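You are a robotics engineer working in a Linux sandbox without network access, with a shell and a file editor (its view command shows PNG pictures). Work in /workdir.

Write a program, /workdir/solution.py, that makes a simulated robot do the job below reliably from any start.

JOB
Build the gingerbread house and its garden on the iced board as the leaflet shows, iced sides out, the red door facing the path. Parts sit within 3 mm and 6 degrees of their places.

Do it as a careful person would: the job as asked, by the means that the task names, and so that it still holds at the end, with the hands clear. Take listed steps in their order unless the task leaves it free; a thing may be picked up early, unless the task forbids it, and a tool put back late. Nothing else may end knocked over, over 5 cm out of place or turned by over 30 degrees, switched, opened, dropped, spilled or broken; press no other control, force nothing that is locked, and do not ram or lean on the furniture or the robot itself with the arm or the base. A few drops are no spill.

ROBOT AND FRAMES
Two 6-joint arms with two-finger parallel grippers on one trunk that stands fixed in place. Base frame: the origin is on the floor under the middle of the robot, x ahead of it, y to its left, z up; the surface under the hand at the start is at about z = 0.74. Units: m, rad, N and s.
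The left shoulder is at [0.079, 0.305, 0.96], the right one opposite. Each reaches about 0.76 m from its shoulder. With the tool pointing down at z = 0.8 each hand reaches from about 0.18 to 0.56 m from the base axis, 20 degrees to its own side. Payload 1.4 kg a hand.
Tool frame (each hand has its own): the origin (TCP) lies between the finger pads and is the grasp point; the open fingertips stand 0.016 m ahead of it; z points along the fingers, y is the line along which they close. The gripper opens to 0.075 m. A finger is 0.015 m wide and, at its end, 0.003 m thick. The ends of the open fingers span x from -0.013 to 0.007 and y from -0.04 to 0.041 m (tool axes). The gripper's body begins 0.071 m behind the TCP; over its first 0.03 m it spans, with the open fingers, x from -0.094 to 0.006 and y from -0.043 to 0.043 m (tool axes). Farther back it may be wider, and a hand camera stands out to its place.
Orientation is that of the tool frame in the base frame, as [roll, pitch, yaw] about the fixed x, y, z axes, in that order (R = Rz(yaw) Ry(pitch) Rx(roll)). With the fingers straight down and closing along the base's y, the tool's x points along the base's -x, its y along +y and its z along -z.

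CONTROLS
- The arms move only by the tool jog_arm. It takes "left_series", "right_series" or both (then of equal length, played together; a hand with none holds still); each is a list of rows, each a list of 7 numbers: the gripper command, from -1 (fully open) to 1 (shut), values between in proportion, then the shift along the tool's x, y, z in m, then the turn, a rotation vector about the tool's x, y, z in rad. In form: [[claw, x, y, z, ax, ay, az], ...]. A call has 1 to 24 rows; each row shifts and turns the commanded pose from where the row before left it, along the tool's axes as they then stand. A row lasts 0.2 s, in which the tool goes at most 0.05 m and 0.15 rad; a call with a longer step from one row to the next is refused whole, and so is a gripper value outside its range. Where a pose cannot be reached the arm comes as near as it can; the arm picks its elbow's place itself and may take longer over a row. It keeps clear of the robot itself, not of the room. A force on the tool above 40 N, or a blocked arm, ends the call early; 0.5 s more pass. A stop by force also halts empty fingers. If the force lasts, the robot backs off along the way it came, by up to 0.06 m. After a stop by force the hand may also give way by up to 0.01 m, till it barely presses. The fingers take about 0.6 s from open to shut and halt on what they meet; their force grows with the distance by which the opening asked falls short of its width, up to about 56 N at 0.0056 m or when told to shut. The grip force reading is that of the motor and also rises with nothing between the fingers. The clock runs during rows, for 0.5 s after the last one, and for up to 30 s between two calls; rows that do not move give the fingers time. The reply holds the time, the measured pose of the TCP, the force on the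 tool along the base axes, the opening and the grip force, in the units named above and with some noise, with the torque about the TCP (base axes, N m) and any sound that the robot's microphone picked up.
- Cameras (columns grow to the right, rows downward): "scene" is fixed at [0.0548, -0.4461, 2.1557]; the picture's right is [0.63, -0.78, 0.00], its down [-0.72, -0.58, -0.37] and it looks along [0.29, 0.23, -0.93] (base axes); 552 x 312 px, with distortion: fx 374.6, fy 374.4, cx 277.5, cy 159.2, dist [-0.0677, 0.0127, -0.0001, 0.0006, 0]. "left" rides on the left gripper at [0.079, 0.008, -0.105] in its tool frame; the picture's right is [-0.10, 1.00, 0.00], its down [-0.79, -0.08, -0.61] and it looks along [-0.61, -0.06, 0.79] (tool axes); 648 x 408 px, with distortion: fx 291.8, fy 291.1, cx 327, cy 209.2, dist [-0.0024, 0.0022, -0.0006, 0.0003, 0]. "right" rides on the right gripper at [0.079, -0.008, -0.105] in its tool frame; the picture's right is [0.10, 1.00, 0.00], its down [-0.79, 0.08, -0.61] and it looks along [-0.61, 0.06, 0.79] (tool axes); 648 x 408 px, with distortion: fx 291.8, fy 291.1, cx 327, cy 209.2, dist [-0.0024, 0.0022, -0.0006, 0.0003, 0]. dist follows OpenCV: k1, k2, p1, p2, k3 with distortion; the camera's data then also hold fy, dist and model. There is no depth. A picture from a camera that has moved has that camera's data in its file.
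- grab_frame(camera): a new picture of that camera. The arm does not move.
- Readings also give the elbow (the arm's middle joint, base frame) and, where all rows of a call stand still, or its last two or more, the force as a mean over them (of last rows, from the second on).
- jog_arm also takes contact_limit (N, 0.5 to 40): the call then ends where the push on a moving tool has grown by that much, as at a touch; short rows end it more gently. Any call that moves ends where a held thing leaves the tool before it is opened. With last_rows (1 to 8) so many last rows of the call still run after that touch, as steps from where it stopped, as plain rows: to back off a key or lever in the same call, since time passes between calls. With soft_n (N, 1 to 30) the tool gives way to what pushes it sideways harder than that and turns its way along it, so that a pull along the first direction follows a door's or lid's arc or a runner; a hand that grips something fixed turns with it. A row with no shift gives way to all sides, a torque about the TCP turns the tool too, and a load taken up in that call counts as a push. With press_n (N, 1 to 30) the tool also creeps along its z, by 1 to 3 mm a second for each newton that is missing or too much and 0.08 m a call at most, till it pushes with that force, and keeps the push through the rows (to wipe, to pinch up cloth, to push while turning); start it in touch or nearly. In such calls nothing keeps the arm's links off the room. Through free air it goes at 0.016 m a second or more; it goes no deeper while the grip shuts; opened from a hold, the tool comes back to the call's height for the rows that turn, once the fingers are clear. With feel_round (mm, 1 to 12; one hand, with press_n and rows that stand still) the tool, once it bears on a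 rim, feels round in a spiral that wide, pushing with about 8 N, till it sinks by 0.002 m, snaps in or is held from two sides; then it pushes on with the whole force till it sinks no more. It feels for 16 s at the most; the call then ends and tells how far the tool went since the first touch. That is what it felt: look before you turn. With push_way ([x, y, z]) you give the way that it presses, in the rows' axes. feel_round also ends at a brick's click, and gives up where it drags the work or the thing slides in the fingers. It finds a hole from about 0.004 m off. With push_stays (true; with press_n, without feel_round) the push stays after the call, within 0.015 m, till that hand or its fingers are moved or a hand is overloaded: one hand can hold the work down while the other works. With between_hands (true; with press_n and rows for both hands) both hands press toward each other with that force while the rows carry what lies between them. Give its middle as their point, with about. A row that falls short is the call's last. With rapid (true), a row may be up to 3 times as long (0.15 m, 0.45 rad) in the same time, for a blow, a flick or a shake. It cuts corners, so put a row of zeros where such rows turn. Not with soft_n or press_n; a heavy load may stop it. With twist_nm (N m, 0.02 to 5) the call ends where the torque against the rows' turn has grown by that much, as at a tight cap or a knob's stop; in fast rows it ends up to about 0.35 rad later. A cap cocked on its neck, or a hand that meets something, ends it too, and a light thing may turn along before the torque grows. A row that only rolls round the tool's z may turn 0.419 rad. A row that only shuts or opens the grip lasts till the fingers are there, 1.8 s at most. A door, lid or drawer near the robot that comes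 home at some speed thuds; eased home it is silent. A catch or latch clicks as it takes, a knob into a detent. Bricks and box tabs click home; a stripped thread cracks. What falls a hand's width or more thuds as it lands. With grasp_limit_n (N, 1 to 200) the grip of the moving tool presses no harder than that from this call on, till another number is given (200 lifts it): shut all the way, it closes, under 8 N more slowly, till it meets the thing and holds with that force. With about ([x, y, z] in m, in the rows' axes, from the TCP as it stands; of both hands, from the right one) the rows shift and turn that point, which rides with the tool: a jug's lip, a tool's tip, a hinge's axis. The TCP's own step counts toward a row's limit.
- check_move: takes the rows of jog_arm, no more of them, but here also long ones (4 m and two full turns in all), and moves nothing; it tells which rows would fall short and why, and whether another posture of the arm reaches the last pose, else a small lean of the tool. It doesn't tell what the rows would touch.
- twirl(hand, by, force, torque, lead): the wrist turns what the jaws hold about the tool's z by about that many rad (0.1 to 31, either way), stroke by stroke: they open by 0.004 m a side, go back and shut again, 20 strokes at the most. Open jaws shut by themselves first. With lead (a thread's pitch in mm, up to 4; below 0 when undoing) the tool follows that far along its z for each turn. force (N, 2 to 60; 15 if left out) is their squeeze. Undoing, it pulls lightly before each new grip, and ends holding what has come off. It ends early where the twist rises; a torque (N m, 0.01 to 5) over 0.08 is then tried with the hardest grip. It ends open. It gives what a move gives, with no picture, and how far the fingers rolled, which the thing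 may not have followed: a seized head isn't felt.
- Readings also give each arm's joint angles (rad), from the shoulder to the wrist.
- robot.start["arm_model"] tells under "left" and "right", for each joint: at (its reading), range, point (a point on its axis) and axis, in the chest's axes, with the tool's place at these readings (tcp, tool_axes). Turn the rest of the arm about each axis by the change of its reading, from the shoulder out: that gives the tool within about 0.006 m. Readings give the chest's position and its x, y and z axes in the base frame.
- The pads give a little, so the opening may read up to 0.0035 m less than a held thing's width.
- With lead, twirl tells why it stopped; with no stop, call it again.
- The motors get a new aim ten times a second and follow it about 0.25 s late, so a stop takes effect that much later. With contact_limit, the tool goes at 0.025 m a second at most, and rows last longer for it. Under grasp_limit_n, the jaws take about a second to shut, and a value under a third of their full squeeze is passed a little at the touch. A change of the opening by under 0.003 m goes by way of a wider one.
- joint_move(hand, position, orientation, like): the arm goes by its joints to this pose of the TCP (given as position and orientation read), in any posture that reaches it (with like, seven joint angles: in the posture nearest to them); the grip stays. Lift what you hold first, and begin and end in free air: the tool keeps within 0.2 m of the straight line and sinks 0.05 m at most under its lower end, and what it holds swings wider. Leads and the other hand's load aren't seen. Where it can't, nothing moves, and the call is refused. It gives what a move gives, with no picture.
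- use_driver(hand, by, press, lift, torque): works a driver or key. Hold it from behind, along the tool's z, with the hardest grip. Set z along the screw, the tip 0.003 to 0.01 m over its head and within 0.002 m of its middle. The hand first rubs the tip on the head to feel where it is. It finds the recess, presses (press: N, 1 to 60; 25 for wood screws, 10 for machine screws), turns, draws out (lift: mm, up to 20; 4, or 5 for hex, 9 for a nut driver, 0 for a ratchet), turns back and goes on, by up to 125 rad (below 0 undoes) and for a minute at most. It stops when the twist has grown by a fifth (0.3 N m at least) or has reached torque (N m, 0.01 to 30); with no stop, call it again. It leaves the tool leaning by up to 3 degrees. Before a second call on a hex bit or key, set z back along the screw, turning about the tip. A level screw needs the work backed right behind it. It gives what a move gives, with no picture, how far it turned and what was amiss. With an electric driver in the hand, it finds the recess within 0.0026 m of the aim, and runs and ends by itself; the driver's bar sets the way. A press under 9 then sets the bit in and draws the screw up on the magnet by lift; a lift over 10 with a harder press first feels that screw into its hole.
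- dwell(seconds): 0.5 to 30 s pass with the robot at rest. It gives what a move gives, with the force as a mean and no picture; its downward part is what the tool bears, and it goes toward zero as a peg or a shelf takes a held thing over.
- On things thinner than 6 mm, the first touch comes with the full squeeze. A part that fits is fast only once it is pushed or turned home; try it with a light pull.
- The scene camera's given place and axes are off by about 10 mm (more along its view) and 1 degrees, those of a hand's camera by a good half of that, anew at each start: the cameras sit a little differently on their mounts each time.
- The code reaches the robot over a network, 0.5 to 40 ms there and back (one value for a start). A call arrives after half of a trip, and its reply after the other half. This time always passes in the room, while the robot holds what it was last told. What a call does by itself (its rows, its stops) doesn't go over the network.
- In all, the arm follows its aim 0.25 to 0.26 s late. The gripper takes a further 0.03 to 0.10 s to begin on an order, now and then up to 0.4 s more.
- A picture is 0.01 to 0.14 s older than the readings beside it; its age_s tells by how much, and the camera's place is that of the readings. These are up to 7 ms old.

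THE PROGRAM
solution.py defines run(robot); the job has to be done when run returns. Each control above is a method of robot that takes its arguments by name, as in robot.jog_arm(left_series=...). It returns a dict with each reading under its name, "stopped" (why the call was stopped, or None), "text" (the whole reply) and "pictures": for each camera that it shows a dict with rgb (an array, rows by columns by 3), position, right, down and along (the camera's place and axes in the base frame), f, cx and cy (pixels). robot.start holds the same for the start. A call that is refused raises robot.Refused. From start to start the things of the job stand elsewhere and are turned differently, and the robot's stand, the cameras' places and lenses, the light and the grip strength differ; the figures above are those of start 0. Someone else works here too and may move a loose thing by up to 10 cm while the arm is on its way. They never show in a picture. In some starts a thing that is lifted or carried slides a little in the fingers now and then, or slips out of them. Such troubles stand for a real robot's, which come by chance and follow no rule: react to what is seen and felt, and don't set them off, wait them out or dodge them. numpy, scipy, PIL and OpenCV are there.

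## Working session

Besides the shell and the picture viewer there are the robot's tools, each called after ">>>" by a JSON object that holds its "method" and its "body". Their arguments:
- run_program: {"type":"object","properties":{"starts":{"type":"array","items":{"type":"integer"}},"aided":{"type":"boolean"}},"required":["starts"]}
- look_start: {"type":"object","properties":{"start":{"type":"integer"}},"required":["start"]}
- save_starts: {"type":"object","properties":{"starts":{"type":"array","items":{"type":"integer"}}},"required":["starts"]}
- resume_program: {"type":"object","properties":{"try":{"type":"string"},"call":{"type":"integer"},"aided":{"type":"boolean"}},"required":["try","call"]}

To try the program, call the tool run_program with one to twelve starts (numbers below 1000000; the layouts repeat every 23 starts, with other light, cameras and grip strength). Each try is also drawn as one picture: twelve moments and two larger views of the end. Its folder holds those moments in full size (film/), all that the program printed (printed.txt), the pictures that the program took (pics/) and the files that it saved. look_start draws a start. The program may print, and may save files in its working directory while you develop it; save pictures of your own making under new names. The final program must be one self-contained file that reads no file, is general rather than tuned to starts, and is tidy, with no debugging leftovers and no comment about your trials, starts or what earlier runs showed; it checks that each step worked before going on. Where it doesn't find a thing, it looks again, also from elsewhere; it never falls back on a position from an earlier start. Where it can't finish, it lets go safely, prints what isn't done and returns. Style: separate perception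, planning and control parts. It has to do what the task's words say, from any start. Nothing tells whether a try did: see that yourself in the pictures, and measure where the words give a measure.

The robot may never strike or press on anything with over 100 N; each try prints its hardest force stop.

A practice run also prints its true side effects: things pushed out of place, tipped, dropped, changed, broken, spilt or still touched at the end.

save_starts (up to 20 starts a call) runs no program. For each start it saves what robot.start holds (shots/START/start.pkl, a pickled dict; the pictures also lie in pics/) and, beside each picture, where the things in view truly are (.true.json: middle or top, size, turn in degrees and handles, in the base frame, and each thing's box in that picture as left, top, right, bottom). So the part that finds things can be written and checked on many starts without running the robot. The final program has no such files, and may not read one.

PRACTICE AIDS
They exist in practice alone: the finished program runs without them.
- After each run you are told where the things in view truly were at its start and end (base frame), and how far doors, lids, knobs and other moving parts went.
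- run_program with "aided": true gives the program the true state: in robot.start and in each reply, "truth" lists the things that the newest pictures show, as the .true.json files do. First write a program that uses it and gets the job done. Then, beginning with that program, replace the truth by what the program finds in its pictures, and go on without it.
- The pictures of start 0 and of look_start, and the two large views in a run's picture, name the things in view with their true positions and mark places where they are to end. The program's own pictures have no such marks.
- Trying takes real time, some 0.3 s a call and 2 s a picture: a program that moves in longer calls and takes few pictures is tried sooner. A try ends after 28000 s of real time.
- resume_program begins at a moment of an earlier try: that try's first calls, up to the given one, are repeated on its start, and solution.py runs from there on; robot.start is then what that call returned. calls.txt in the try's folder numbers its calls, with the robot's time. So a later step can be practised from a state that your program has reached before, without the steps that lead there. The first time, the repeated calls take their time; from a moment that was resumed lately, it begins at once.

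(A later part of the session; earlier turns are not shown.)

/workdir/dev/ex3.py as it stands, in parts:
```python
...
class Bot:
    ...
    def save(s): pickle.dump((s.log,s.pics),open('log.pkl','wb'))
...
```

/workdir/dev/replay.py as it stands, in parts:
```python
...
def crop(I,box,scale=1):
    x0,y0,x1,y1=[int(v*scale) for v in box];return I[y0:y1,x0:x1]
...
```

>>> {"method": "run_program", "body": {"starts": [149,150,151,152,153,154,155,156,157,158,159,160], "aided": false}}

```text
start 149: the program ran to its end; ended at 1144 s after 696 calls; force stops 0; side effects: none; picture: runs/063_start149/film.png
truly, at the start (base frame, m): gingerbread door gable middle [0.551, 0.471, 0.806], turned -89.0 degrees; gingerbread window gable middle [0.553, 0.329, 0.806], turned -89.0 degrees; gingerbread side wall middle [0.443, 0.47, 0.775], turned -89.0 degrees; gingerbread side wall middle [0.445, 0.328, 0.775], turned -89.0 degrees; gingerbread roof panel middle [0.497, 0.47, 0.79], turned -89.0 degrees; gingerbread roof panel middle [0.499, 0.328, 0.79], turned -89.0 degrees; peppermint stick middle [0.545, -0.266, 0.771], turned 9.0 degrees; tall gingerbread tree middle [0.483, -0.198, 0.791], turned -81.0 degrees; small gingerbread tree middle [0.495, -0.271, 0.781], turned -81.0 degrees; gingerbread fence middle [0.429, -0.204, 0.769], turned -81.0 degrees; gingerbread fence middle [0.442, -0.281, 0.769], turned -81.0 degrees; candy cane middle [0.453, -0.345, 0.784], turned -81.0 degrees; candy cane middle [0.508, -0.346, 0.784], turned -81.0 degrees; wall panel rack middle [0.498, 0.399, 0.749], turned -89.0 degrees; garden piece rack middle [0.494, -0.275, 0.755], turned -81.0 degrees; iced house board middle [0.505, 0.05, 0.753], turned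 -90.0 degrees
truly, at the end (base frame, m): gingerbread door gable middle [0.5, 0.05, 0.814], turned -91.0 degrees; gingerbread window gable middle [0.58, 0.05, 0.814], turned 89.0 degrees; gingerbread side wall middle [0.54, 0.091, 0.795], turned 180.0 degrees; gingerbread side wall middle [0.539, 0.009, 0.795], turned 0.0 degrees; gingerbread roof panel middle [0.54, 0.016, 0.845], turned 0.0 degrees; gingerbread roof panel middle [0.541, 0.084, 0.845], turned 180.0 degrees; peppermint stick middle [0.539, 0.05, 0.88], turned -90.0 degrees; tall gingerbread tree middle [0.46, 0.138, 0.799], turned -89.0 degrees; small gingerbread tree middle [0.46, -0.038, 0.789], turned -90.0 degrees; gingerbread fence middle [0.413, 0.108, 0.777], turned -90.0 degrees; gingerbread fence middle [0.413, -0.007, 0.777], turned -90.0 degrees; candy cane middle [0.451, 0.095, 0.792], turned 89.0 degrees; candy cane middle [0.451, 0.005, 0.792], turned -91.0 degrees; garden piece rack middle [0.492, -0.275, 0.755], turned -80.0 degrees; wall panel rack middle [0.498, 0.399, 0.749], turned -89.0 degrees
Trying again: the right arm cannot get there.
The house and its garden are built.

start 150: the program ran to its end; ended at 1150 s after 699 calls; force stops 0; side effects: none; picture: runs/063_start150/film.png
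truly, at the start (base frame, m): gingerbread door gable middle [0.408, 0.36, 0.806], turned -74.0 degrees; gingerbread window gable middle [0.446, 0.224, 0.806], turned -74.0 degrees; gingerbread side wall middle [0.304, 0.331, 0.775], turned -74.0 degrees; gingerbread side wall middle [0.342, 0.194, 0.775], turned -74.0 degrees; gingerbread roof panel middle [0.356, 0.346, 0.79], turned -74.0 degrees; gingerbread roof panel middle [0.394, 0.209, 0.79], turned -74.0 degrees; peppermint stick middle [0.613, -0.374, 0.771], turned -5.0 degrees; tall gingerbread tree middle [0.569, -0.292, 0.791], turned -95.0 degrees; small gingerbread tree middle [0.563, -0.366, 0.781], turned -95.0 degrees; gingerbread fence middle [0.516, -0.286, 0.769], turned -95.0 degrees; gingerbread fence middle [0.509, -0.364, 0.769], turned -95.0 degrees; candy cane middle [0.504, -0.428, 0.784], turned -95.0 degrees; candy cane middle [0.557, -0.443, 0.784], turned -95.0 degrees; wall panel rack middle [0.375, 0.277, 0.749], turned -74.0 degrees; garden piece rack middle [0.561, -0.37, 0.755], turned -95.0 degrees
truly, at the end (base frame, m): gingerbread door gable middle [0.5, -0.049, 0.815], turned -90.0 degrees; gingerbread window gable middle [0.58, -0.051, 0.815], turned 90.0 degrees; gingerbread side wall middle [0.54, -0.008, 0.795], turned 180.0 degrees; gingerbread side wall middle [0.541, -0.092, 0.795], turned -1.0 degrees; gingerbread roof panel middle [0.539, -0.084, 0.845], turned -1.0 degrees; gingerbread roof panel middle [0.54, -0.016, 0.845], turned 179.0 degrees; peppermint stick middle [0.541, -0.05, 0.88], turned 87.0 degrees; tall gingerbread tree middle [0.46, 0.039, 0.799], turned -89.0 degrees; small gingerbread tree middle [0.46, -0.137, 0.789], turned -91.0 degrees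; gingerbread fence middle [0.413, -0.107, 0.777], turned -91.0 degrees; gingerbread fence middle [0.413, 0.009, 0.777], turned -90.0 degrees; candy cane middle [0.452, -0.005, 0.792], turned 89.0 degrees; candy cane middle [0.451, -0.095, 0.792], turned -90.0 degrees; wall panel rack middle [0.375, 0.277, 0.749], turned -74.0 degrees
The house and its garden are built.

start 151: the program ran to its end; ended at 979 s after 579 calls; force stops 0; side effects: none; picture: runs/063_start151/film.png
truly, at the start (base frame, m): gingerbread door gable middle [0.475, 0.388, 0.806], turned -65.0 degrees; gingerbread window gable middle [0.535, 0.259, 0.806], turned -65.0 degrees; gingerbread side wall middle [0.377, 0.342, 0.775], turned -65.0 degrees; gingerbread side wall middle [0.437, 0.214, 0.775], turned -65.0 degrees; gingerbread roof panel middle [0.426, 0.365, 0.79], turned -65.0 degrees; gingerbread roof panel middle [0.486, 0.236, 0.79], turned -65.0 degrees; peppermint stick middle [0.503, -0.372, 0.771], turned -4.0 degrees; tall gingerbread tree middle [0.459, -0.291, 0.791], turned -94.0 degrees; small gingerbread tree middle [0.454, -0.364, 0.781], turned -94.0 degrees; gingerbread fence middle [0.406, -0.285, 0.769], turned -94.0 degrees; gingerbread fence middle [0.4, -0.362, 0.769], turned -94.0 degrees; candy cane middle [0.395, -0.427, 0.784], turned -94.0 degrees; candy cane middle [0.448, -0.441, 0.784], turned -94.0 degrees; wall panel rack middle [0.456, 0.301, 0.749], turned -65.0 degrees; garden piece rack middle [0.452, -0.368, 0.755], turned -94.0 degrees; iced house board middle [0.505, -0.05, 0.753], turned -90.0 degrees
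truly, at the end (base frame, m): gingerbread door gable middle [0.501, -0.05, 0.815], turned -89.0 degrees; gingerbread window gable middle [0.581, -0.049, 0.815], turned 91.0 degrees; gingerbread side wall middle [0.54, -0.007, 0.795], turned -180.0 degrees; gingerbread side wall middle [0.541, -0.091, 0.795], turned 0.0 degrees; gingerbread roof panel middle [0.541, -0.015, 0.845], turned -180.0 degrees; gingerbread roof panel middle [0.541, -0.084, 0.845], turned 0.0 degrees; peppermint stick middle [0.539, -0.05, 0.88], turned -90.0 degrees; tall gingerbread tree middle [0.46, 0.038, 0.799], turned -89.0 degrees; small gingerbread tree middle [0.46, -0.138, 0.789], turned -91.0 degrees; gingerbread fence middle [0.413, 0.008, 0.777], turned -90.0 degrees; gingerbread fence middle [0.413, -0.108, 0.777], turned -90.0 degrees; candy cane middle [0.451, -0.005, 0.792], turned 88.0 degrees; candy cane middle [0.451, -0.095, 0.792], turned -90.0 degrees; garden piece rack middle [0.452, -0.368, 0.755], turned -94.0 degrees; wall panel rack middle [0.456, 0.301, 0.749], turned -65.0 degrees
The house and its garden are built.

start 152: the program ran to its end; ended at 1284 s after 789 calls; force stops 0; side effects: none; picture: runs/063_start152/film.png
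truly, at the start (base frame, m): gingerbread door gable middle [0.461, 0.336, 0.806], turned -97.0 degrees; gingerbread window gable middle [0.445, 0.195, 0.806], turned -97.0 degrees; gingerbread side wall middle [0.354, 0.348, 0.775], turned -97.0 degrees; gingerbread side wall middle [0.337, 0.207, 0.775], turned -97.0 degrees; gingerbread roof panel middle [0.407, 0.342, 0.79], turned -97.0 degrees; gingerbread roof panel middle [0.391, 0.201, 0.79], turned -97.0 degrees; peppermint stick middle [0.427, -0.332, 0.771], turned -4.0 degrees; tall gingerbread tree middle [0.383, -0.251, 0.791], turned -94.0 degrees; small gingerbread tree middle [0.378, -0.325, 0.781], turned -94.0 degrees; gingerbread fence middle [0.329, -0.245, 0.769], turned -94.0 degrees; gingerbread fence middle [0.324, -0.323, 0.769], turned -94.0 degrees; candy cane middle [0.319, -0.388, 0.784], turned -94.0 degrees; candy cane middle [0.372, -0.401, 0.784], turned -94.0 degrees; garden piece rack middle [0.376, -0.329, 0.755], turned -94.0 degrees; wall panel rack middle [0.399, 0.272, 0.749], turned -97.0 degrees; iced house board middle [0.505, -0.05, 0.753], turned -90.0 degrees
truly, at the end (base frame, m): gingerbread door gable middle [0.5, -0.05, 0.814], turned -90.0 degrees; gingerbread window gable middle [0.58, -0.051, 0.814], turned 90.0 degrees; gingerbread side wall middle [0.54, -0.092, 0.795], turned 0.0 degrees; gingerbread side wall middle [0.539, -0.009, 0.795], turned -179.0 degrees; gingerbread roof panel middle [0.539, -0.085, 0.845], turned 0.0 degrees; gingerbread roof panel middle [0.541, -0.016, 0.845], turned 180.0 degrees; peppermint stick middle [0.541, -0.051, 0.88], turned 89.0 degrees; tall gingerbread tree middle [0.46, 0.038, 0.799], turned -91.0 degrees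; small gingerbread tree middle [0.46, -0.137, 0.789], turned -91.0 degrees; gingerbread fence middle [0.413, 0.008, 0.777], turned -90.0 degrees; gingerbread fence middle [0.413, -0.108, 0.777], turned -90.0 degrees; candy cane middle [0.451, -0.005, 0.792], turned 90.0 degrees; candy cane middle [0.451, -0.095, 0.792], turned -91.0 degrees; garden piece rack middle [0.374, -0.328, 0.755], turned -94.0 degrees; wall panel rack middle [0.399, 0.272, 0.749], turned -97.0 degrees
The house and its garden are built.

start 153: the program ran to its end; ended at 1400 s after 800 calls; force stops 0; side effects: none; picture: runs/063_start153/film.png
truly, at the start (base frame, m): gingerbread door gable middle [0.431, 0.365, 0.806], turned -82.0 degrees; gingerbread window gable middle [0.452, 0.225, 0.806], turned -82.0 degrees; gingerbread side wall middle [0.325, 0.35, 0.775], turned -82.0 degrees; gingerbread side wall middle [0.345, 0.209, 0.775], turned -82.0 degrees; gingerbread roof panel middle [0.378, 0.357, 0.79], turned -82.0 degrees; gingerbread roof panel middle [0.399, 0.217, 0.79], turned -82.0 degrees; peppermint stick middle [0.52, -0.383, 0.771], turned -3.0 degrees; tall gingerbread tree middle [0.474, -0.302, 0.791], turned -93.0 degrees; small gingerbread tree middle [0.47, -0.376, 0.781], turned -93.0 degrees; gingerbread fence middle [0.421, -0.297, 0.769], turned -93.0 degrees; gingerbread fence middle [0.416, -0.375, 0.769], turned -93.0 degrees; candy cane middle [0.412, -0.44, 0.784], turned -93.0 degrees; candy cane middle [0.466, -0.453, 0.784], turned -93.0 degrees; wall panel rack middle [0.388, 0.287, 0.749], turned -82.0 degrees; garden piece rack middle [0.468, -0.38, 0.755], turned -93.0 degrees; iced house board middle [0.505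, -0.05, 0.753], turned -90.0 degrees
truly, at the end (base frame, m): gingerbread door gable middle [0.5, -0.05, 0.814], turned -90.0 degrees; gingerbread window gable middle [0.58, -0.051, 0.814], turned 90.0 degrees; gingerbread side wall middle [0.54, -0.009, 0.795], turned 180.0 degrees; gingerbread side wall middle [0.539, -0.093, 0.795], turned 0.0 degrees; gingerbread roof panel middle [0.541, -0.085, 0.845], turned 0.0 degrees; gingerbread roof panel middle [0.54, -0.016, 0.845], turned 180.0 degrees; peppermint stick middle [0.541, -0.051, 0.88], turned 91.0 degrees; tall gingerbread tree middle [0.46, 0.038, 0.799], turned -90.0 degrees; small gingerbread tree middle [0.46, -0.138, 0.789], turned -91.0 degrees; gingerbread fence middle [0.413, 0.009, 0.777], turned -90.0 degrees; gingerbread fence middle [0.413, -0.109, 0.777], turned -90.0 degrees; candy cane middle [0.451, -0.005, 0.792], turned 89.0 degrees; candy cane middle [0.451, -0.095, 0.792], turned -90.0 degrees; wall panel rack middle [0.389, 0.287, 0.749], turned -81.0 degrees; garden piece rack middle [0.467, -0.38, 0.755], turned -93.0 degrees
Trying again: the left hand does not get round the wall.
The house and its garden are built.

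start 154: the program ran to its end; ended at 1497 s after 894 calls; force stops 0; side effects: none; picture: runs/063_start154/film.png
truly, at the start (base frame, m): gingerbread door gable middle [0.564, 0.227, 0.806], turned -113.0 degrees; gingerbread window gable middle [0.509, 0.096, 0.806], turned -113.0 degrees; gingerbread side wall middle [0.465, 0.269, 0.775], turned -113.0 degrees; gingerbread side wall middle [0.41, 0.138, 0.775], turned -113.0 degrees; gingerbread roof panel middle [0.515, 0.248, 0.79], turned -113.0 degrees; gingerbread roof panel middle [0.46, 0.117, 0.79], turned -113.0 degrees; peppermint stick middle [0.553, -0.478, 0.771], turned 3.0 degrees; tall gingerbread tree middle [0.499, -0.403, 0.791], turned -87.0 degrees; small gingerbread tree middle [0.502, -0.477, 0.781], turned -87.0 degrees; gingerbread fence middle [0.445, -0.403, 0.769], turned -87.0 degrees; gingerbread fence middle [0.449, -0.481, 0.769], turned -87.0 degrees; candy cane middle [0.452, -0.546, 0.784], turned -87.0 degrees; candy cane middle [0.506, -0.553, 0.784], turned -87.0 degrees; wall panel rack middle [0.487, 0.182, 0.749], turned -113.0 degrees; garden piece rack middle [0.501, -0.481, 0.755], turned -87.0 degrees
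truly, at the end (base frame, m): gingerbread door gable middle [0.55, -0.15, 0.814], turned -90.0 degrees; gingerbread window gable middle [0.63, -0.15, 0.814], turned 90.0 degrees; gingerbread side wall middle [0.591, -0.192, 0.795], turned 0.0 degrees; gingerbread side wall middle [0.591, -0.108, 0.795], turned -180.0 degrees; gingerbread roof panel middle [0.59, -0.185, 0.845], turned 0.0 degrees; gingerbread roof panel middle [0.59, -0.116, 0.845], turned -180.0 degrees; peppermint stick middle [0.591, -0.15, 0.88], turned -95.0 degrees; tall gingerbread tree middle [0.51, -0.062, 0.799], turned -90.0 degrees; small gingerbread tree middle [0.51, -0.238, 0.789], turned -91.0 degrees; gingerbread fence middle [0.463, -0.091, 0.777], turned -90.0 degrees; gingerbread fence middle [0.463, -0.208, 0.777], turned -90.0 degrees; candy cane middle [0.501, -0.105, 0.792], turned 90.0 degrees; candy cane middle [0.501, -0.195, 0.792], turned -92.0 degrees
The house and its garden are built.

start 155: the program ran to its end; ended at 1369 s after 803 calls; force stops 0; side effects: none; picture: runs/063_start155/film.png
truly, at the start (base frame, m): gingerbread door gable middle [0.557, 0.309, 0.806], turned -74.0 degrees; gingerbread window gable middle [0.595, 0.172, 0.806], turned -74.0 degrees; gingerbread side wall middle [0.453, 0.28, 0.775], turned -74.0 degrees; gingerbread side wall middle [0.491, 0.143, 0.775], turned -74.0 degrees; gingerbread roof panel middle [0.505, 0.295, 0.79], turned -74.0 degrees; gingerbread roof panel middle [0.543, 0.158, 0.79], turned -74.0 degrees; peppermint stick middle [0.596, -0.403, 0.771], turned -14.0 degrees; tall gingerbread tree middle [0.566, -0.315, 0.791], turned -104.0 degrees; small gingerbread tree middle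 [0.548, -0.387, 0.781], turned -104.0 degrees; gingerbread fence middle [0.514, -0.3, 0.769], turned -104.0 degrees; gingerbread fence middle [0.495, -0.375, 0.769], turned -104.0 degrees; candy cane middle [0.48, -0.438, 0.784], turned -104.0 degrees; candy cane middle [0.529, -0.461, 0.784], turned -104.0 degrees; wall panel rack middle [0.524, 0.226, 0.749], turned -74.0 degrees; garden piece rack middle [0.545, -0.39, 0.755], turned -104.0 degrees
truly, at the end (base frame, m): gingerbread door gable middle [0.55, -0.1, 0.814], turned -91.0 degrees; gingerbread window gable middle [0.63, -0.1, 0.814], turned 89.0 degrees; gingerbread side wall middle [0.59, -0.058, 0.795], turned 180.0 degrees; gingerbread side wall middle [0.589, -0.142, 0.795], turned 0.0 degrees; gingerbread roof panel middle [0.591, -0.065, 0.845], turned 180.0 degrees; gingerbread roof panel middle [0.591, -0.134, 0.845], turned 0.0 degrees; peppermint stick middle [0.591, -0.1, 0.88], turned -90.0 degrees; tall gingerbread tree middle [0.51, -0.012, 0.799], turned -89.0 degrees; small gingerbread tree middle [0.51, -0.187, 0.789], turned -91.0 degrees; gingerbread fence middle [0.463, -0.158, 0.777], turned -90.0 degrees; gingerbread fence middle [0.463, -0.042, 0.777], turned -90.0 degrees; candy cane middle [0.501, -0.055, 0.792], turned 89.0 degrees; candy cane middle [0.501, -0.145, 0.792], turned -90.0 degrees
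The house and its garden are built.

start 156: the program ran to its end; ended at 1195 s after 713 calls; force stops 0; side effects: none; picture: runs/063_start156/film.png
truly, at the start (base frame, m): gingerbread door gable middle [0.543, 0.357, 0.806], turned -68.0 degrees; gingerbread window gable middle [0.597, 0.225, 0.806], turned -68.0 degrees; gingerbread side wall middle [0.443, 0.316, 0.775], turned -68.0 degrees; gingerbread side wall middle [0.497, 0.184, 0.775], turned -68.0 degrees; gingerbread roof panel middle [0.493, 0.336, 0.79], turned -68.0 degrees; gingerbread roof panel middle [0.547, 0.205, 0.79], turned -68.0 degrees; peppermint stick middle [0.568, -0.37, 0.771], turned -23.0 degrees; tall gingerbread tree middle [0.552, -0.279, 0.791], turned -113.0 degrees; small gingerbread tree middle [0.523, -0.347, 0.781], turned -113.0 degrees; gingerbread fence middle [0.503, -0.256, 0.769], turned -113.0 degrees; gingerbread fence middle [0.473, -0.327, 0.769], turned -113.0 degrees; candy cane middle [0.447, -0.387, 0.784], turned -113.0 degrees; candy cane middle [0.493, -0.417, 0.784], turned -113.0 degrees; wall panel rack middle [0.52, 0.27, 0.749], turned -68.0 degrees; garden piece rack middle [0.52, -0.35, 0.755], turned -113.0 degrees
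truly, at the end (base frame, m): gingerbread door gable middle [0.5, -0.05, 0.814], turned -90.0 degrees; gingerbread window gable middle [0.58, -0.05, 0.814], turned 90.0 degrees; gingerbread side wall middle [0.54, -0.007, 0.795], turned -180.0 degrees; gingerbread side wall middle [0.54, -0.091, 0.795], turned 0.0 degrees; gingerbread roof panel middle [0.541, -0.016, 0.845], turned 180.0 degrees; gingerbread roof panel middle [0.54, -0.084, 0.845], turned 0.0 degrees; peppermint stick middle [0.541, -0.05, 0.88], turned -108.0 degrees; tall gingerbread tree middle [0.46, 0.038, 0.799], turned -90.0 degrees; small gingerbread tree middle [0.46, -0.138, 0.789], turned -91.0 degrees; gingerbread fence middle [0.413, -0.108, 0.777], turned -91.0 degrees; gingerbread fence middle [0.413, 0.008, 0.777], turned -90.0 degrees; candy cane middle [0.451, -0.005, 0.792], turned 89.0 degrees; candy cane middle [0.451, -0.095, 0.792], turned -91.0 degrees
Trying again: the left hand does not see the window gable.
The house and its garden are built.

start 157: the program ran to its end; ended at 1175 s after 697 calls; force stops 0; side effects: none; picture: runs/063_start157/film.png
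truly, at the start (base frame, m): gingerbread door gable middle [0.476, 0.324, 0.806], turned -105.0 degrees; gingerbread window gable middle [0.439, 0.187, 0.806], turned -105.0 degrees; gingerbread side wall middle [0.372, 0.353, 0.775], turned -105.0 degrees; gingerbread side wall middle [0.334, 0.216, 0.775], turned -105.0 degrees; gingerbread roof panel middle [0.424, 0.338, 0.79], turned -105.0 degrees; gingerbread roof panel middle [0.386, 0.202, 0.79], turned -105.0 degrees; peppermint stick middle [0.574, -0.386, 0.771], turned -4.0 degrees; tall gingerbread tree middle [0.529, -0.305, 0.791], turned -94.0 degrees; small gingerbread tree middle [0.524, -0.379, 0.781], turned -94.0 degrees; gingerbread fence middle [0.475, -0.3, 0.769], turned -94.0 degrees; gingerbread fence middle [0.47, -0.377, 0.769], turned -94.0 degrees; candy cane middle [0.466, -0.442, 0.784], turned -94.0 degrees; candy cane middle [0.519, -0.456, 0.784], turned -94.0 degrees; wall panel rack middle [0.405, 0.27, 0.749], turned -105.0 degrees; iced house board middle [0.555, -0.05, 0.753], turned -90.0 degrees; garden piece rack middle [0.522, -0.383, 0.755], turned -94.0 degrees
truly, at the end (base frame, m): gingerbread door gable middle [0.55, -0.049, 0.815], turned -89.0 degrees; gingerbread window gable middle [0.63, -0.049, 0.814], turned 91.0 degrees; gingerbread side wall middle [0.591, -0.091, 0.795], turned 0.0 degrees; gingerbread side wall middle [0.591, -0.008, 0.795], turned -180.0 degrees; gingerbread roof panel middle [0.59, -0.084, 0.845], turned 0.0 degrees; gingerbread roof panel middle [0.59, -0.015, 0.845], turned -180.0 degrees; peppermint stick middle [0.589, -0.049, 0.88], turned -90.0 degrees; tall gingerbread tree middle [0.51, 0.039, 0.799], turned -90.0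 degrees; small gingerbread tree middle [0.51, -0.138, 0.789], turned -91.0 degrees; gingerbread fence middle [0.463, 0.008, 0.777], turned -90.0 degrees; gingerbread fence middle [0.463, -0.108, 0.777], turned -90.0 degrees; candy cane middle [0.501, -0.005, 0.792], turned 89.0 degrees; candy cane middle [0.501, -0.095, 0.792], turned -91.0 degrees; wall panel rack middle [0.406, 0.27, 0.749], turned -105.0 degrees; garden piece rack middle [0.502, -0.385, 0.755], turned -96.0 degrees
Not done: right wall.

start 158: the program ran to its end; ended at 1373 s after 799 calls; force stops 0; side effects: none; picture: runs/063_start158/film.png
truly, at the start (base frame, m): gingerbread door gable middle [0.626, 0.291, 0.806], turned -100.0 degrees; gingerbread window gable middle [0.602, 0.152, 0.806], turned -100.0 degrees; gingerbread side wall middle [0.52, 0.31, 0.775], turned -100.0 degrees; gingerbread side wall middle [0.496, 0.17, 0.775], turned -100.0 degrees; gingerbread roof panel middle [0.573, 0.301, 0.79], turned -100.0 degrees; gingerbread roof panel middle [0.549, 0.161, 0.79], turned -100.0 degrees; peppermint stick middle [0.476, -0.377, 0.771], turned 8.0 degrees; tall gingerbread tree middle [0.415, -0.307, 0.791], turned -82.0 degrees; small gingerbread tree middle [0.426, -0.38, 0.781], turned -82.0 degrees; gingerbread fence middle [0.362, -0.313, 0.769], turned -82.0 degrees; gingerbread fence middle [0.372, -0.39, 0.769], turned -82.0 degrees; candy cane middle [0.382, -0.454, 0.784], turned -82.0 degrees; candy cane middle [0.436, -0.456, 0.784], turned -82.0 degrees; garden piece rack middle [0.424, -0.384, 0.755], turned -82.0 degrees; iced house board middle [0.505, -0.1, 0.753], turned -90.0 degrees; wall panel rack middle [0.561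, 0.231, 0.749], turned -100.0 degrees
truly, at the end (base frame, m): gingerbread door gable middle [0.5, -0.1, 0.815], turned -90.0 degrees; gingerbread window gable middle [0.58, -0.1, 0.815], turned 90.0 degrees; gingerbread side wall middle [0.54, -0.141, 0.795], turned 0.0 degrees; gingerbread side wall middle [0.54, -0.057, 0.795], turned -180.0 degrees; gingerbread roof panel middle [0.541, -0.134, 0.845], turned 0.0 degrees; gingerbread roof panel middle [0.54, -0.065, 0.845], turned -180.0 degrees; peppermint stick middle [0.542, -0.1, 0.88], turned -90.0 degrees; tall gingerbread tree middle [0.46, -0.012, 0.799], turned -90.0 degrees; small gingerbread tree middle [0.46, -0.187, 0.789], turned -91.0 degrees; gingerbread fence middle [0.413, -0.041, 0.777], turned -90.0 degrees; gingerbread fence middle [0.413, -0.158, 0.777], turned -90.0 degrees; candy cane middle [0.451, -0.055, 0.792], turned 89.0 degrees; candy cane middle [0.451, -0.145, 0.792], turned -90.0 degrees; garden piece rack middle [0.425, -0.385, 0.755], turned -82.0 degrees
Trying again: the left hand does not get round the door gable.
Trying again: the left arm cannot get there.
Trying again: the left hand does not get round the door gable.
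The house and its garden are built.

start 159: the program ran to its end; ended at 961 s after 598 calls; force stops 0; side effects: none; picture: runs/063_start159/film.png
truly, at the start (base frame, m): gingerbread door gable middle [0.443, 0.328, 0.806], turned -109.0 degrees; gingerbread window gable middle [0.396, 0.194, 0.806], turned -109.0 degrees; gingerbread side wall middle [0.341, 0.364, 0.775], turned -109.0 degrees; gingerbread side wall middle [0.294, 0.23, 0.775], turned -109.0 degrees; gingerbread roof panel middle [0.392, 0.346, 0.79], turned -109.0 degrees; gingerbread roof panel middle [0.345, 0.212, 0.79], turned -109.0 degrees; peppermint stick middle [0.547, -0.378, 0.771], turned -31.0 degrees; tall gingerbread tree middle [0.544, -0.285, 0.791], turned -121.0 degrees; small gingerbread tree middle [0.506, -0.349, 0.781], turned -121.0 degrees; gingerbread fence middle [0.499, -0.256, 0.769], turned -121.0 degrees; gingerbread fence middle [0.459, -0.323, 0.769], turned -121.0 degrees; candy cane middle [0.426, -0.379, 0.784], turned -121.0 degrees; candy cane middle [0.467, -0.415, 0.784], turned -121.0 degrees; wall panel rack middle [0.368, 0.279, 0.749], turned -109.0 degrees; garden piece rack middle [0.503, -0.351, 0.755], turned -121.0 degrees
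truly, at the end (base frame, m): gingerbread door gable middle [0.5, -0.049, 0.814], turned -89.0 degrees; gingerbread window gable middle [0.58, -0.05, 0.814], turned 90.0 degrees; gingerbread side wall middle [0.541, -0.091, 0.795], turned 0.0 degrees; gingerbread side wall middle [0.54, -0.008, 0.795], turned -180.0 degrees; gingerbread roof panel middle [0.54, -0.084, 0.845], turned 0.0 degrees; gingerbread roof panel middle [0.54, -0.015, 0.845], turned 180.0 degrees; peppermint stick middle [0.541, -0.049, 0.88], turned -95.0 degrees; tall gingerbread tree middle [0.46, 0.038, 0.799], turned -90.0 degrees; small gingerbread tree middle [0.46, -0.138, 0.789], turned -91.0 degrees; gingerbread fence middle [0.413, -0.108, 0.777], turned -91.0 degrees; gingerbread fence middle [0.413, 0.008, 0.777], turned -90.0 degrees; candy cane middle [0.451, -0.095, 0.792], turned -92.0 degrees; candy cane middle [0.451, -0.005, 0.792], turned 89.0 degrees; wall panel rack middle [0.368, 0.279, 0.749], turned -109.0 degrees; garden piece rack middle [0.503, -0.352, 0.755], turned -121.0 degrees
The house and its garden are built.

start 160: the program ran to its end; ended at 1369 s after 900 calls; force stops 1, the hardest at 40 N; side effects: none; picture: runs/063_start160/film.png
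truly, at the start (base frame, m): gingerbread door gable middle [0.453, 0.333, 0.806], turned -78.0 degrees; gingerbread window gable middle [0.483, 0.194, 0.806], turned -78.0 degrees; gingerbread side wall middle [0.348, 0.31, 0.775], turned -78.0 degrees; gingerbread side wall middle [0.378, 0.171, 0.775], turned -78.0 degrees; gingerbread roof panel middle [0.401, 0.322, 0.79], turned -78.0 degrees; gingerbread roof panel middle [0.431, 0.183, 0.79], turned -78.0 degrees; peppermint stick middle [0.581, -0.426, 0.771], turned -24.0 degrees; tall gingerbread tree middle [0.568, -0.334, 0.791], turned -114.0 degrees; small gingerbread tree middle [0.537, -0.402, 0.781], turned -114.0 degrees; gingerbread fence middle [0.519, -0.31, 0.769], turned -114.0 degrees; gingerbread fence middle [0.487, -0.382, 0.769], turned -114.0 degrees; candy cane middle [0.46, -0.441, 0.784], turned -114.0 degrees; candy cane middle [0.506, -0.472, 0.784], turned -114.0 degrees; wall panel rack middle [0.416, 0.252, 0.749], turned -78.0 degrees; garden piece rack middle [0.534, -0.405, 0.755], turned -114.0 degrees
truly, at the end (base frame, m): gingerbread door gable middle [0.5, -0.1, 0.814], turned -90.0 degrees; gingerbread window gable middle [0.58, -0.099, 0.814], turned 90.0 degrees; gingerbread side wall middle [0.541, -0.141, 0.795], turned 0.0 degrees; gingerbread side wall middle [0.541, -0.057, 0.795], turned -180.0 degrees; gingerbread roof panel middle [0.54, -0.134, 0.845], turned 0.0 degrees; gingerbread roof panel middle [0.54, -0.065, 0.845], turned -180.0 degrees; peppermint stick middle [0.54, -0.099, 0.88], turned 90.0 degrees; tall gingerbread tree middle [0.46, -0.012, 0.799], turned -90.0 degrees; small gingerbread tree middle [0.46, -0.187, 0.789], turned -91.0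 degrees; gingerbread fence middle [0.413, -0.158, 0.777], turned -91.0 degrees; gingerbread fence middle [0.413, -0.042, 0.777], turned -91.0 degrees; candy cane middle [0.451, -0.055, 0.792], turned 89.0 degrees; candy cane middle [0.45, -0.145, 0.792], turned -91.0 degrees; wall panel rack middle [0.416, 0.252, 0.749], turned -78.0 degrees
Trying again: the right hand does not get round the wall.
Trying again: the right hand does not get round the stick.
Trying again: no way to bring the right fence to its place.
Trying again: no way to bring the right fence to its place.
Trying again: no way to bring the right fence to its place.
Trying again: the fence does not go in.
Trying again: the right arm was stopped: stopped in row 5 (right hand): the force on the tool passed its limit at 40 N (the readings are from after the stop); the commanded pose is now the measured one.
Trying again: the right fence does not go in.
The house and its garden are built.
```

```bash
cd /workdir && cmp solution.py tmp/final_063.py && echo same && ls runs | grep 063 && ls runs/063_start156 runs/063_start156/film && tail -30 runs/063_start156/printed.txt
```

```text
same
063_start149
063_start150
063_start151
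063_start152
063_start153
063_start154
063_start155
063_start156
063_start157
063_start158
063_start159
063_start160
runs/063_start156:
calls.txt
film
film.png
pics
printed.txt
solution.py

runs/063_start156/film:
00_0s.png
01_52s.png
02_90s.png
03_144s.png
04_206s.png
05_295s.png
06_371s.png
07_510s.png
08_707s.png
09_877s.png
10_1032s.png
11_1195s.png
Trying again: the left hand does not see the window gable.
The house and its garden are built.
```

View /workdir/runs/063_start156/film.png

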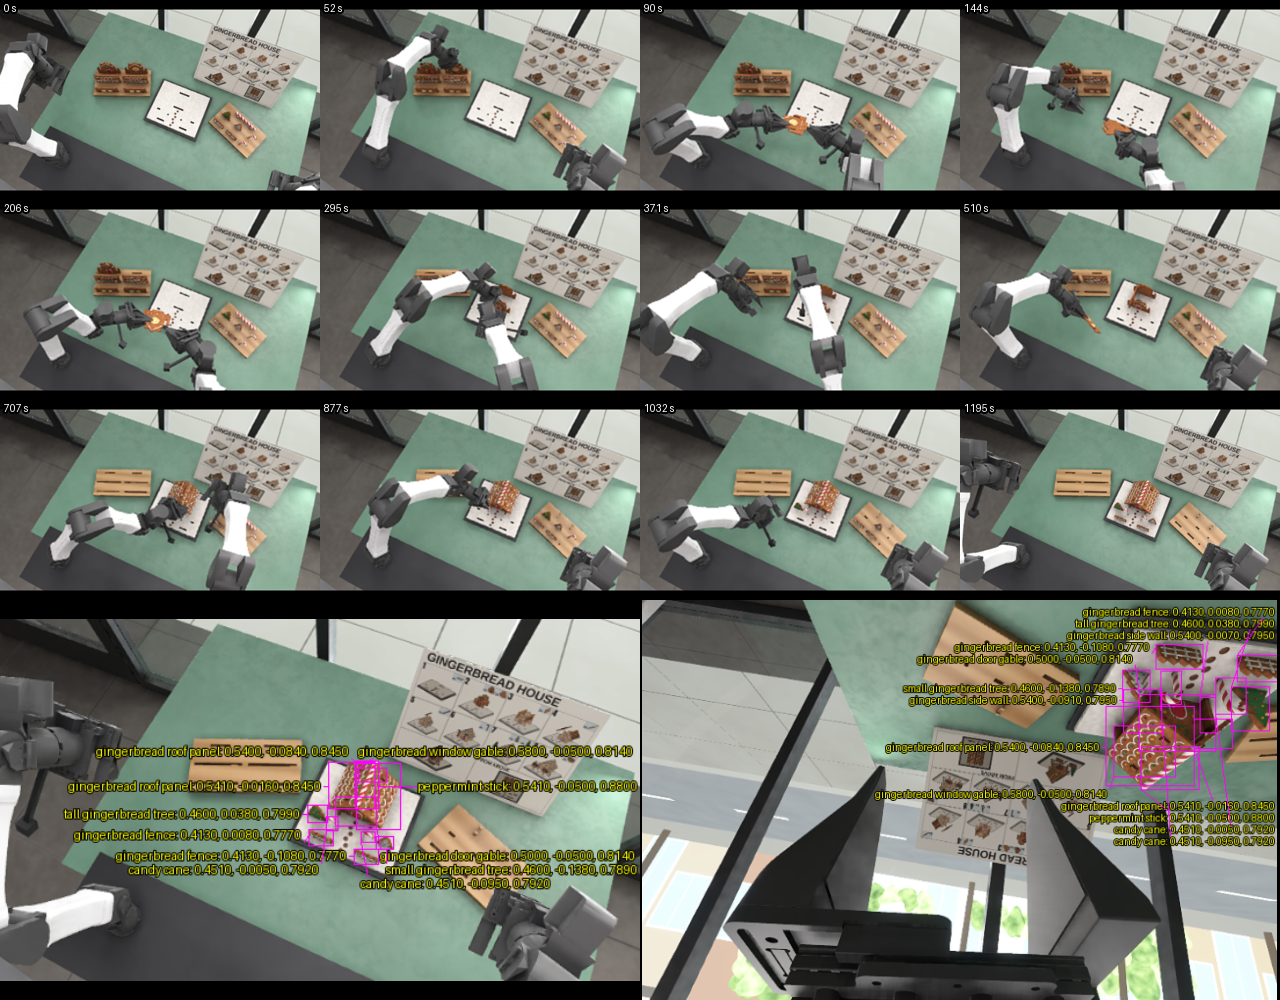

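```bash
cd /workdir && ls runs/063_start156/pics | tail -24; cat runs/063_start160/printed.txt; echo ---; cat runs/063_start157/printed.txt; python3 - <<'E'
from PIL import Image
import glob
im=Image.open('runs/063_start156/film/11_1195s.png'); print(im.size)
w,h=im.size
s=w/552
c=im.crop((int(240*s),int(100*s),int(390*s),int(250*s))).resize((900,900),Image.LANCZOS)
c.save('tmp/z156_scene.png')
E
```

```text
730_right.json
730_right.png
732_right.json
732_right.png
744_right.json
744_right.png
745_left.json
745_left.png
747_right.json
747_right.png
748_left.json
748_left.png
751_right.json
751_right.png
752_left.json
752_left.png
755_right.json
755_right.png
756_left.json
756_left.png
761_left.json
761_left.png
765_right.json
765_right.png
Trying again: the right hand does not get round the wall.
Trying again: the right hand does not get round the stick.
Trying again: no way to bring the right fence to its place.
Trying again: no way to bring the right fence to its place.
Trying again: no way to bring the right fence to its place.
Trying again: the fence does not go in.
Trying again: the right arm was stopped: stopped in row 5 (right hand): the force on the tool passed its limit at 40 N (the readings are from after the stop); the commanded pose is now the measured one.
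Trying again: the right fence does not go in.
The house and its garden are built.
---
Not done: right wall.
(640, 400)
```

View /workdir/tmp/z156_scene.png

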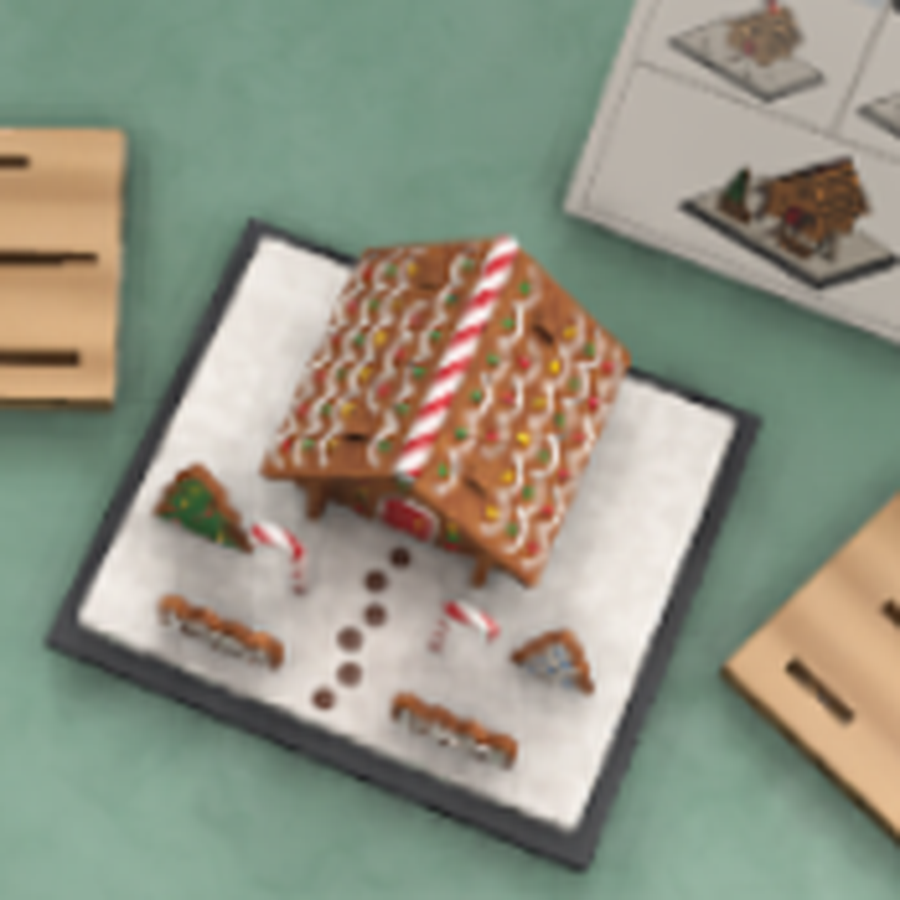

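```bash
cd /workdir && python3 - <<'E'
from PIL import Image
import glob, numpy as np
out=Image.new('RGB',(1280,400))
for i,s in enumerate((157,160)):
    f=sorted(glob.glob(f'runs/063_start{s}/film/*.png'))[-1]
    out.paste(Image.open(f).convert('RGB'),(640*i,0))
out=out.resize((1920,600),Image.LANCZOS)
out.save('tmp/z157_160.png')
E
python3 -c "import ast;ast.parse(open('/workdir/solution.py').read());print('parses')"; grep -nE "open\(|truth|pickle|imwrite|\.save\(" solution.py | head
```

```text
parses
```

View /workdir/runs/063_start157/film.png

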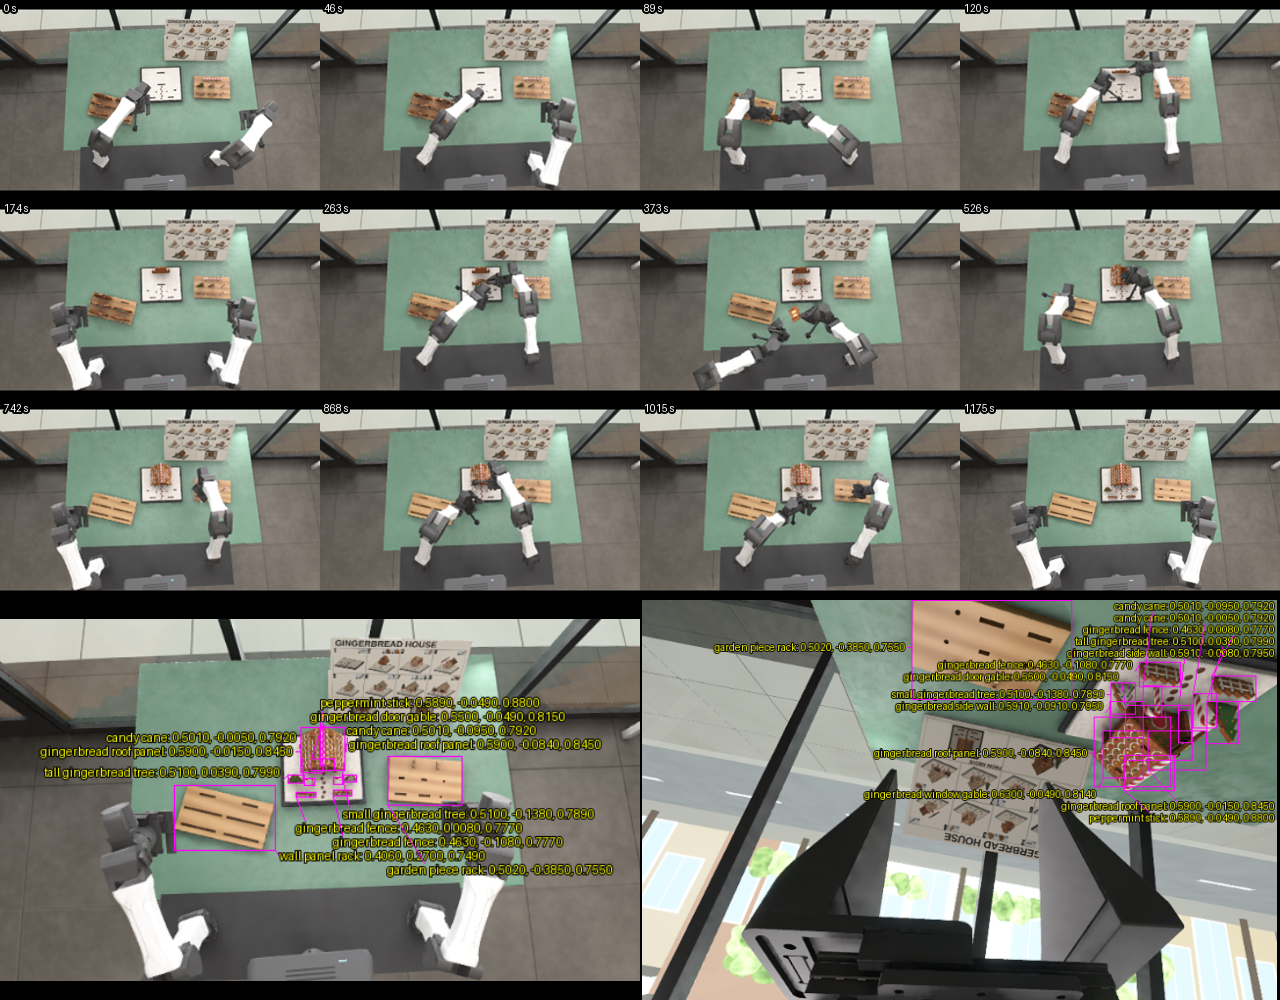

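View /workdir/runs/063_start160/film.png

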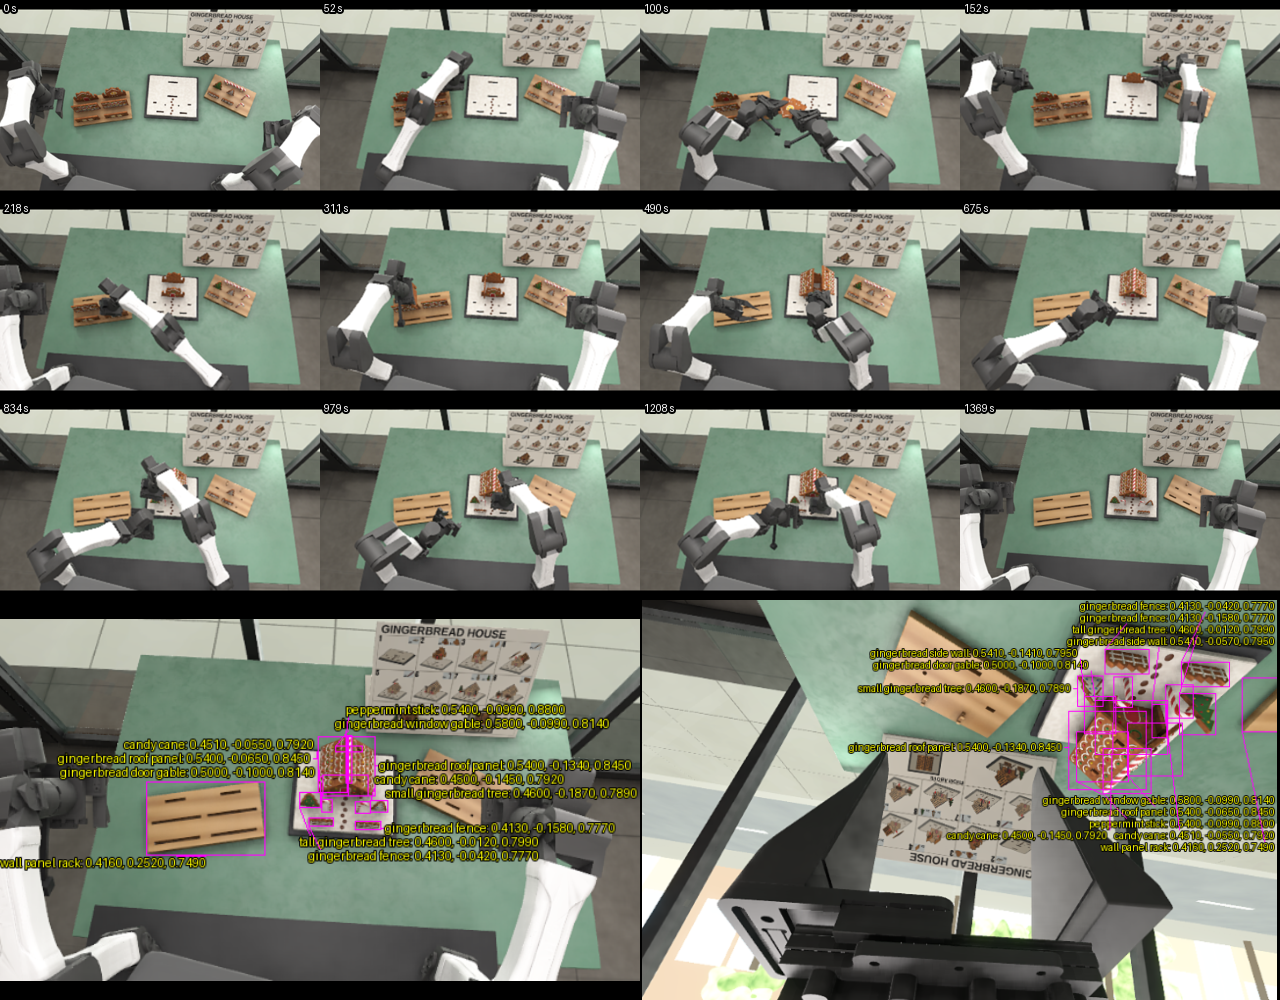

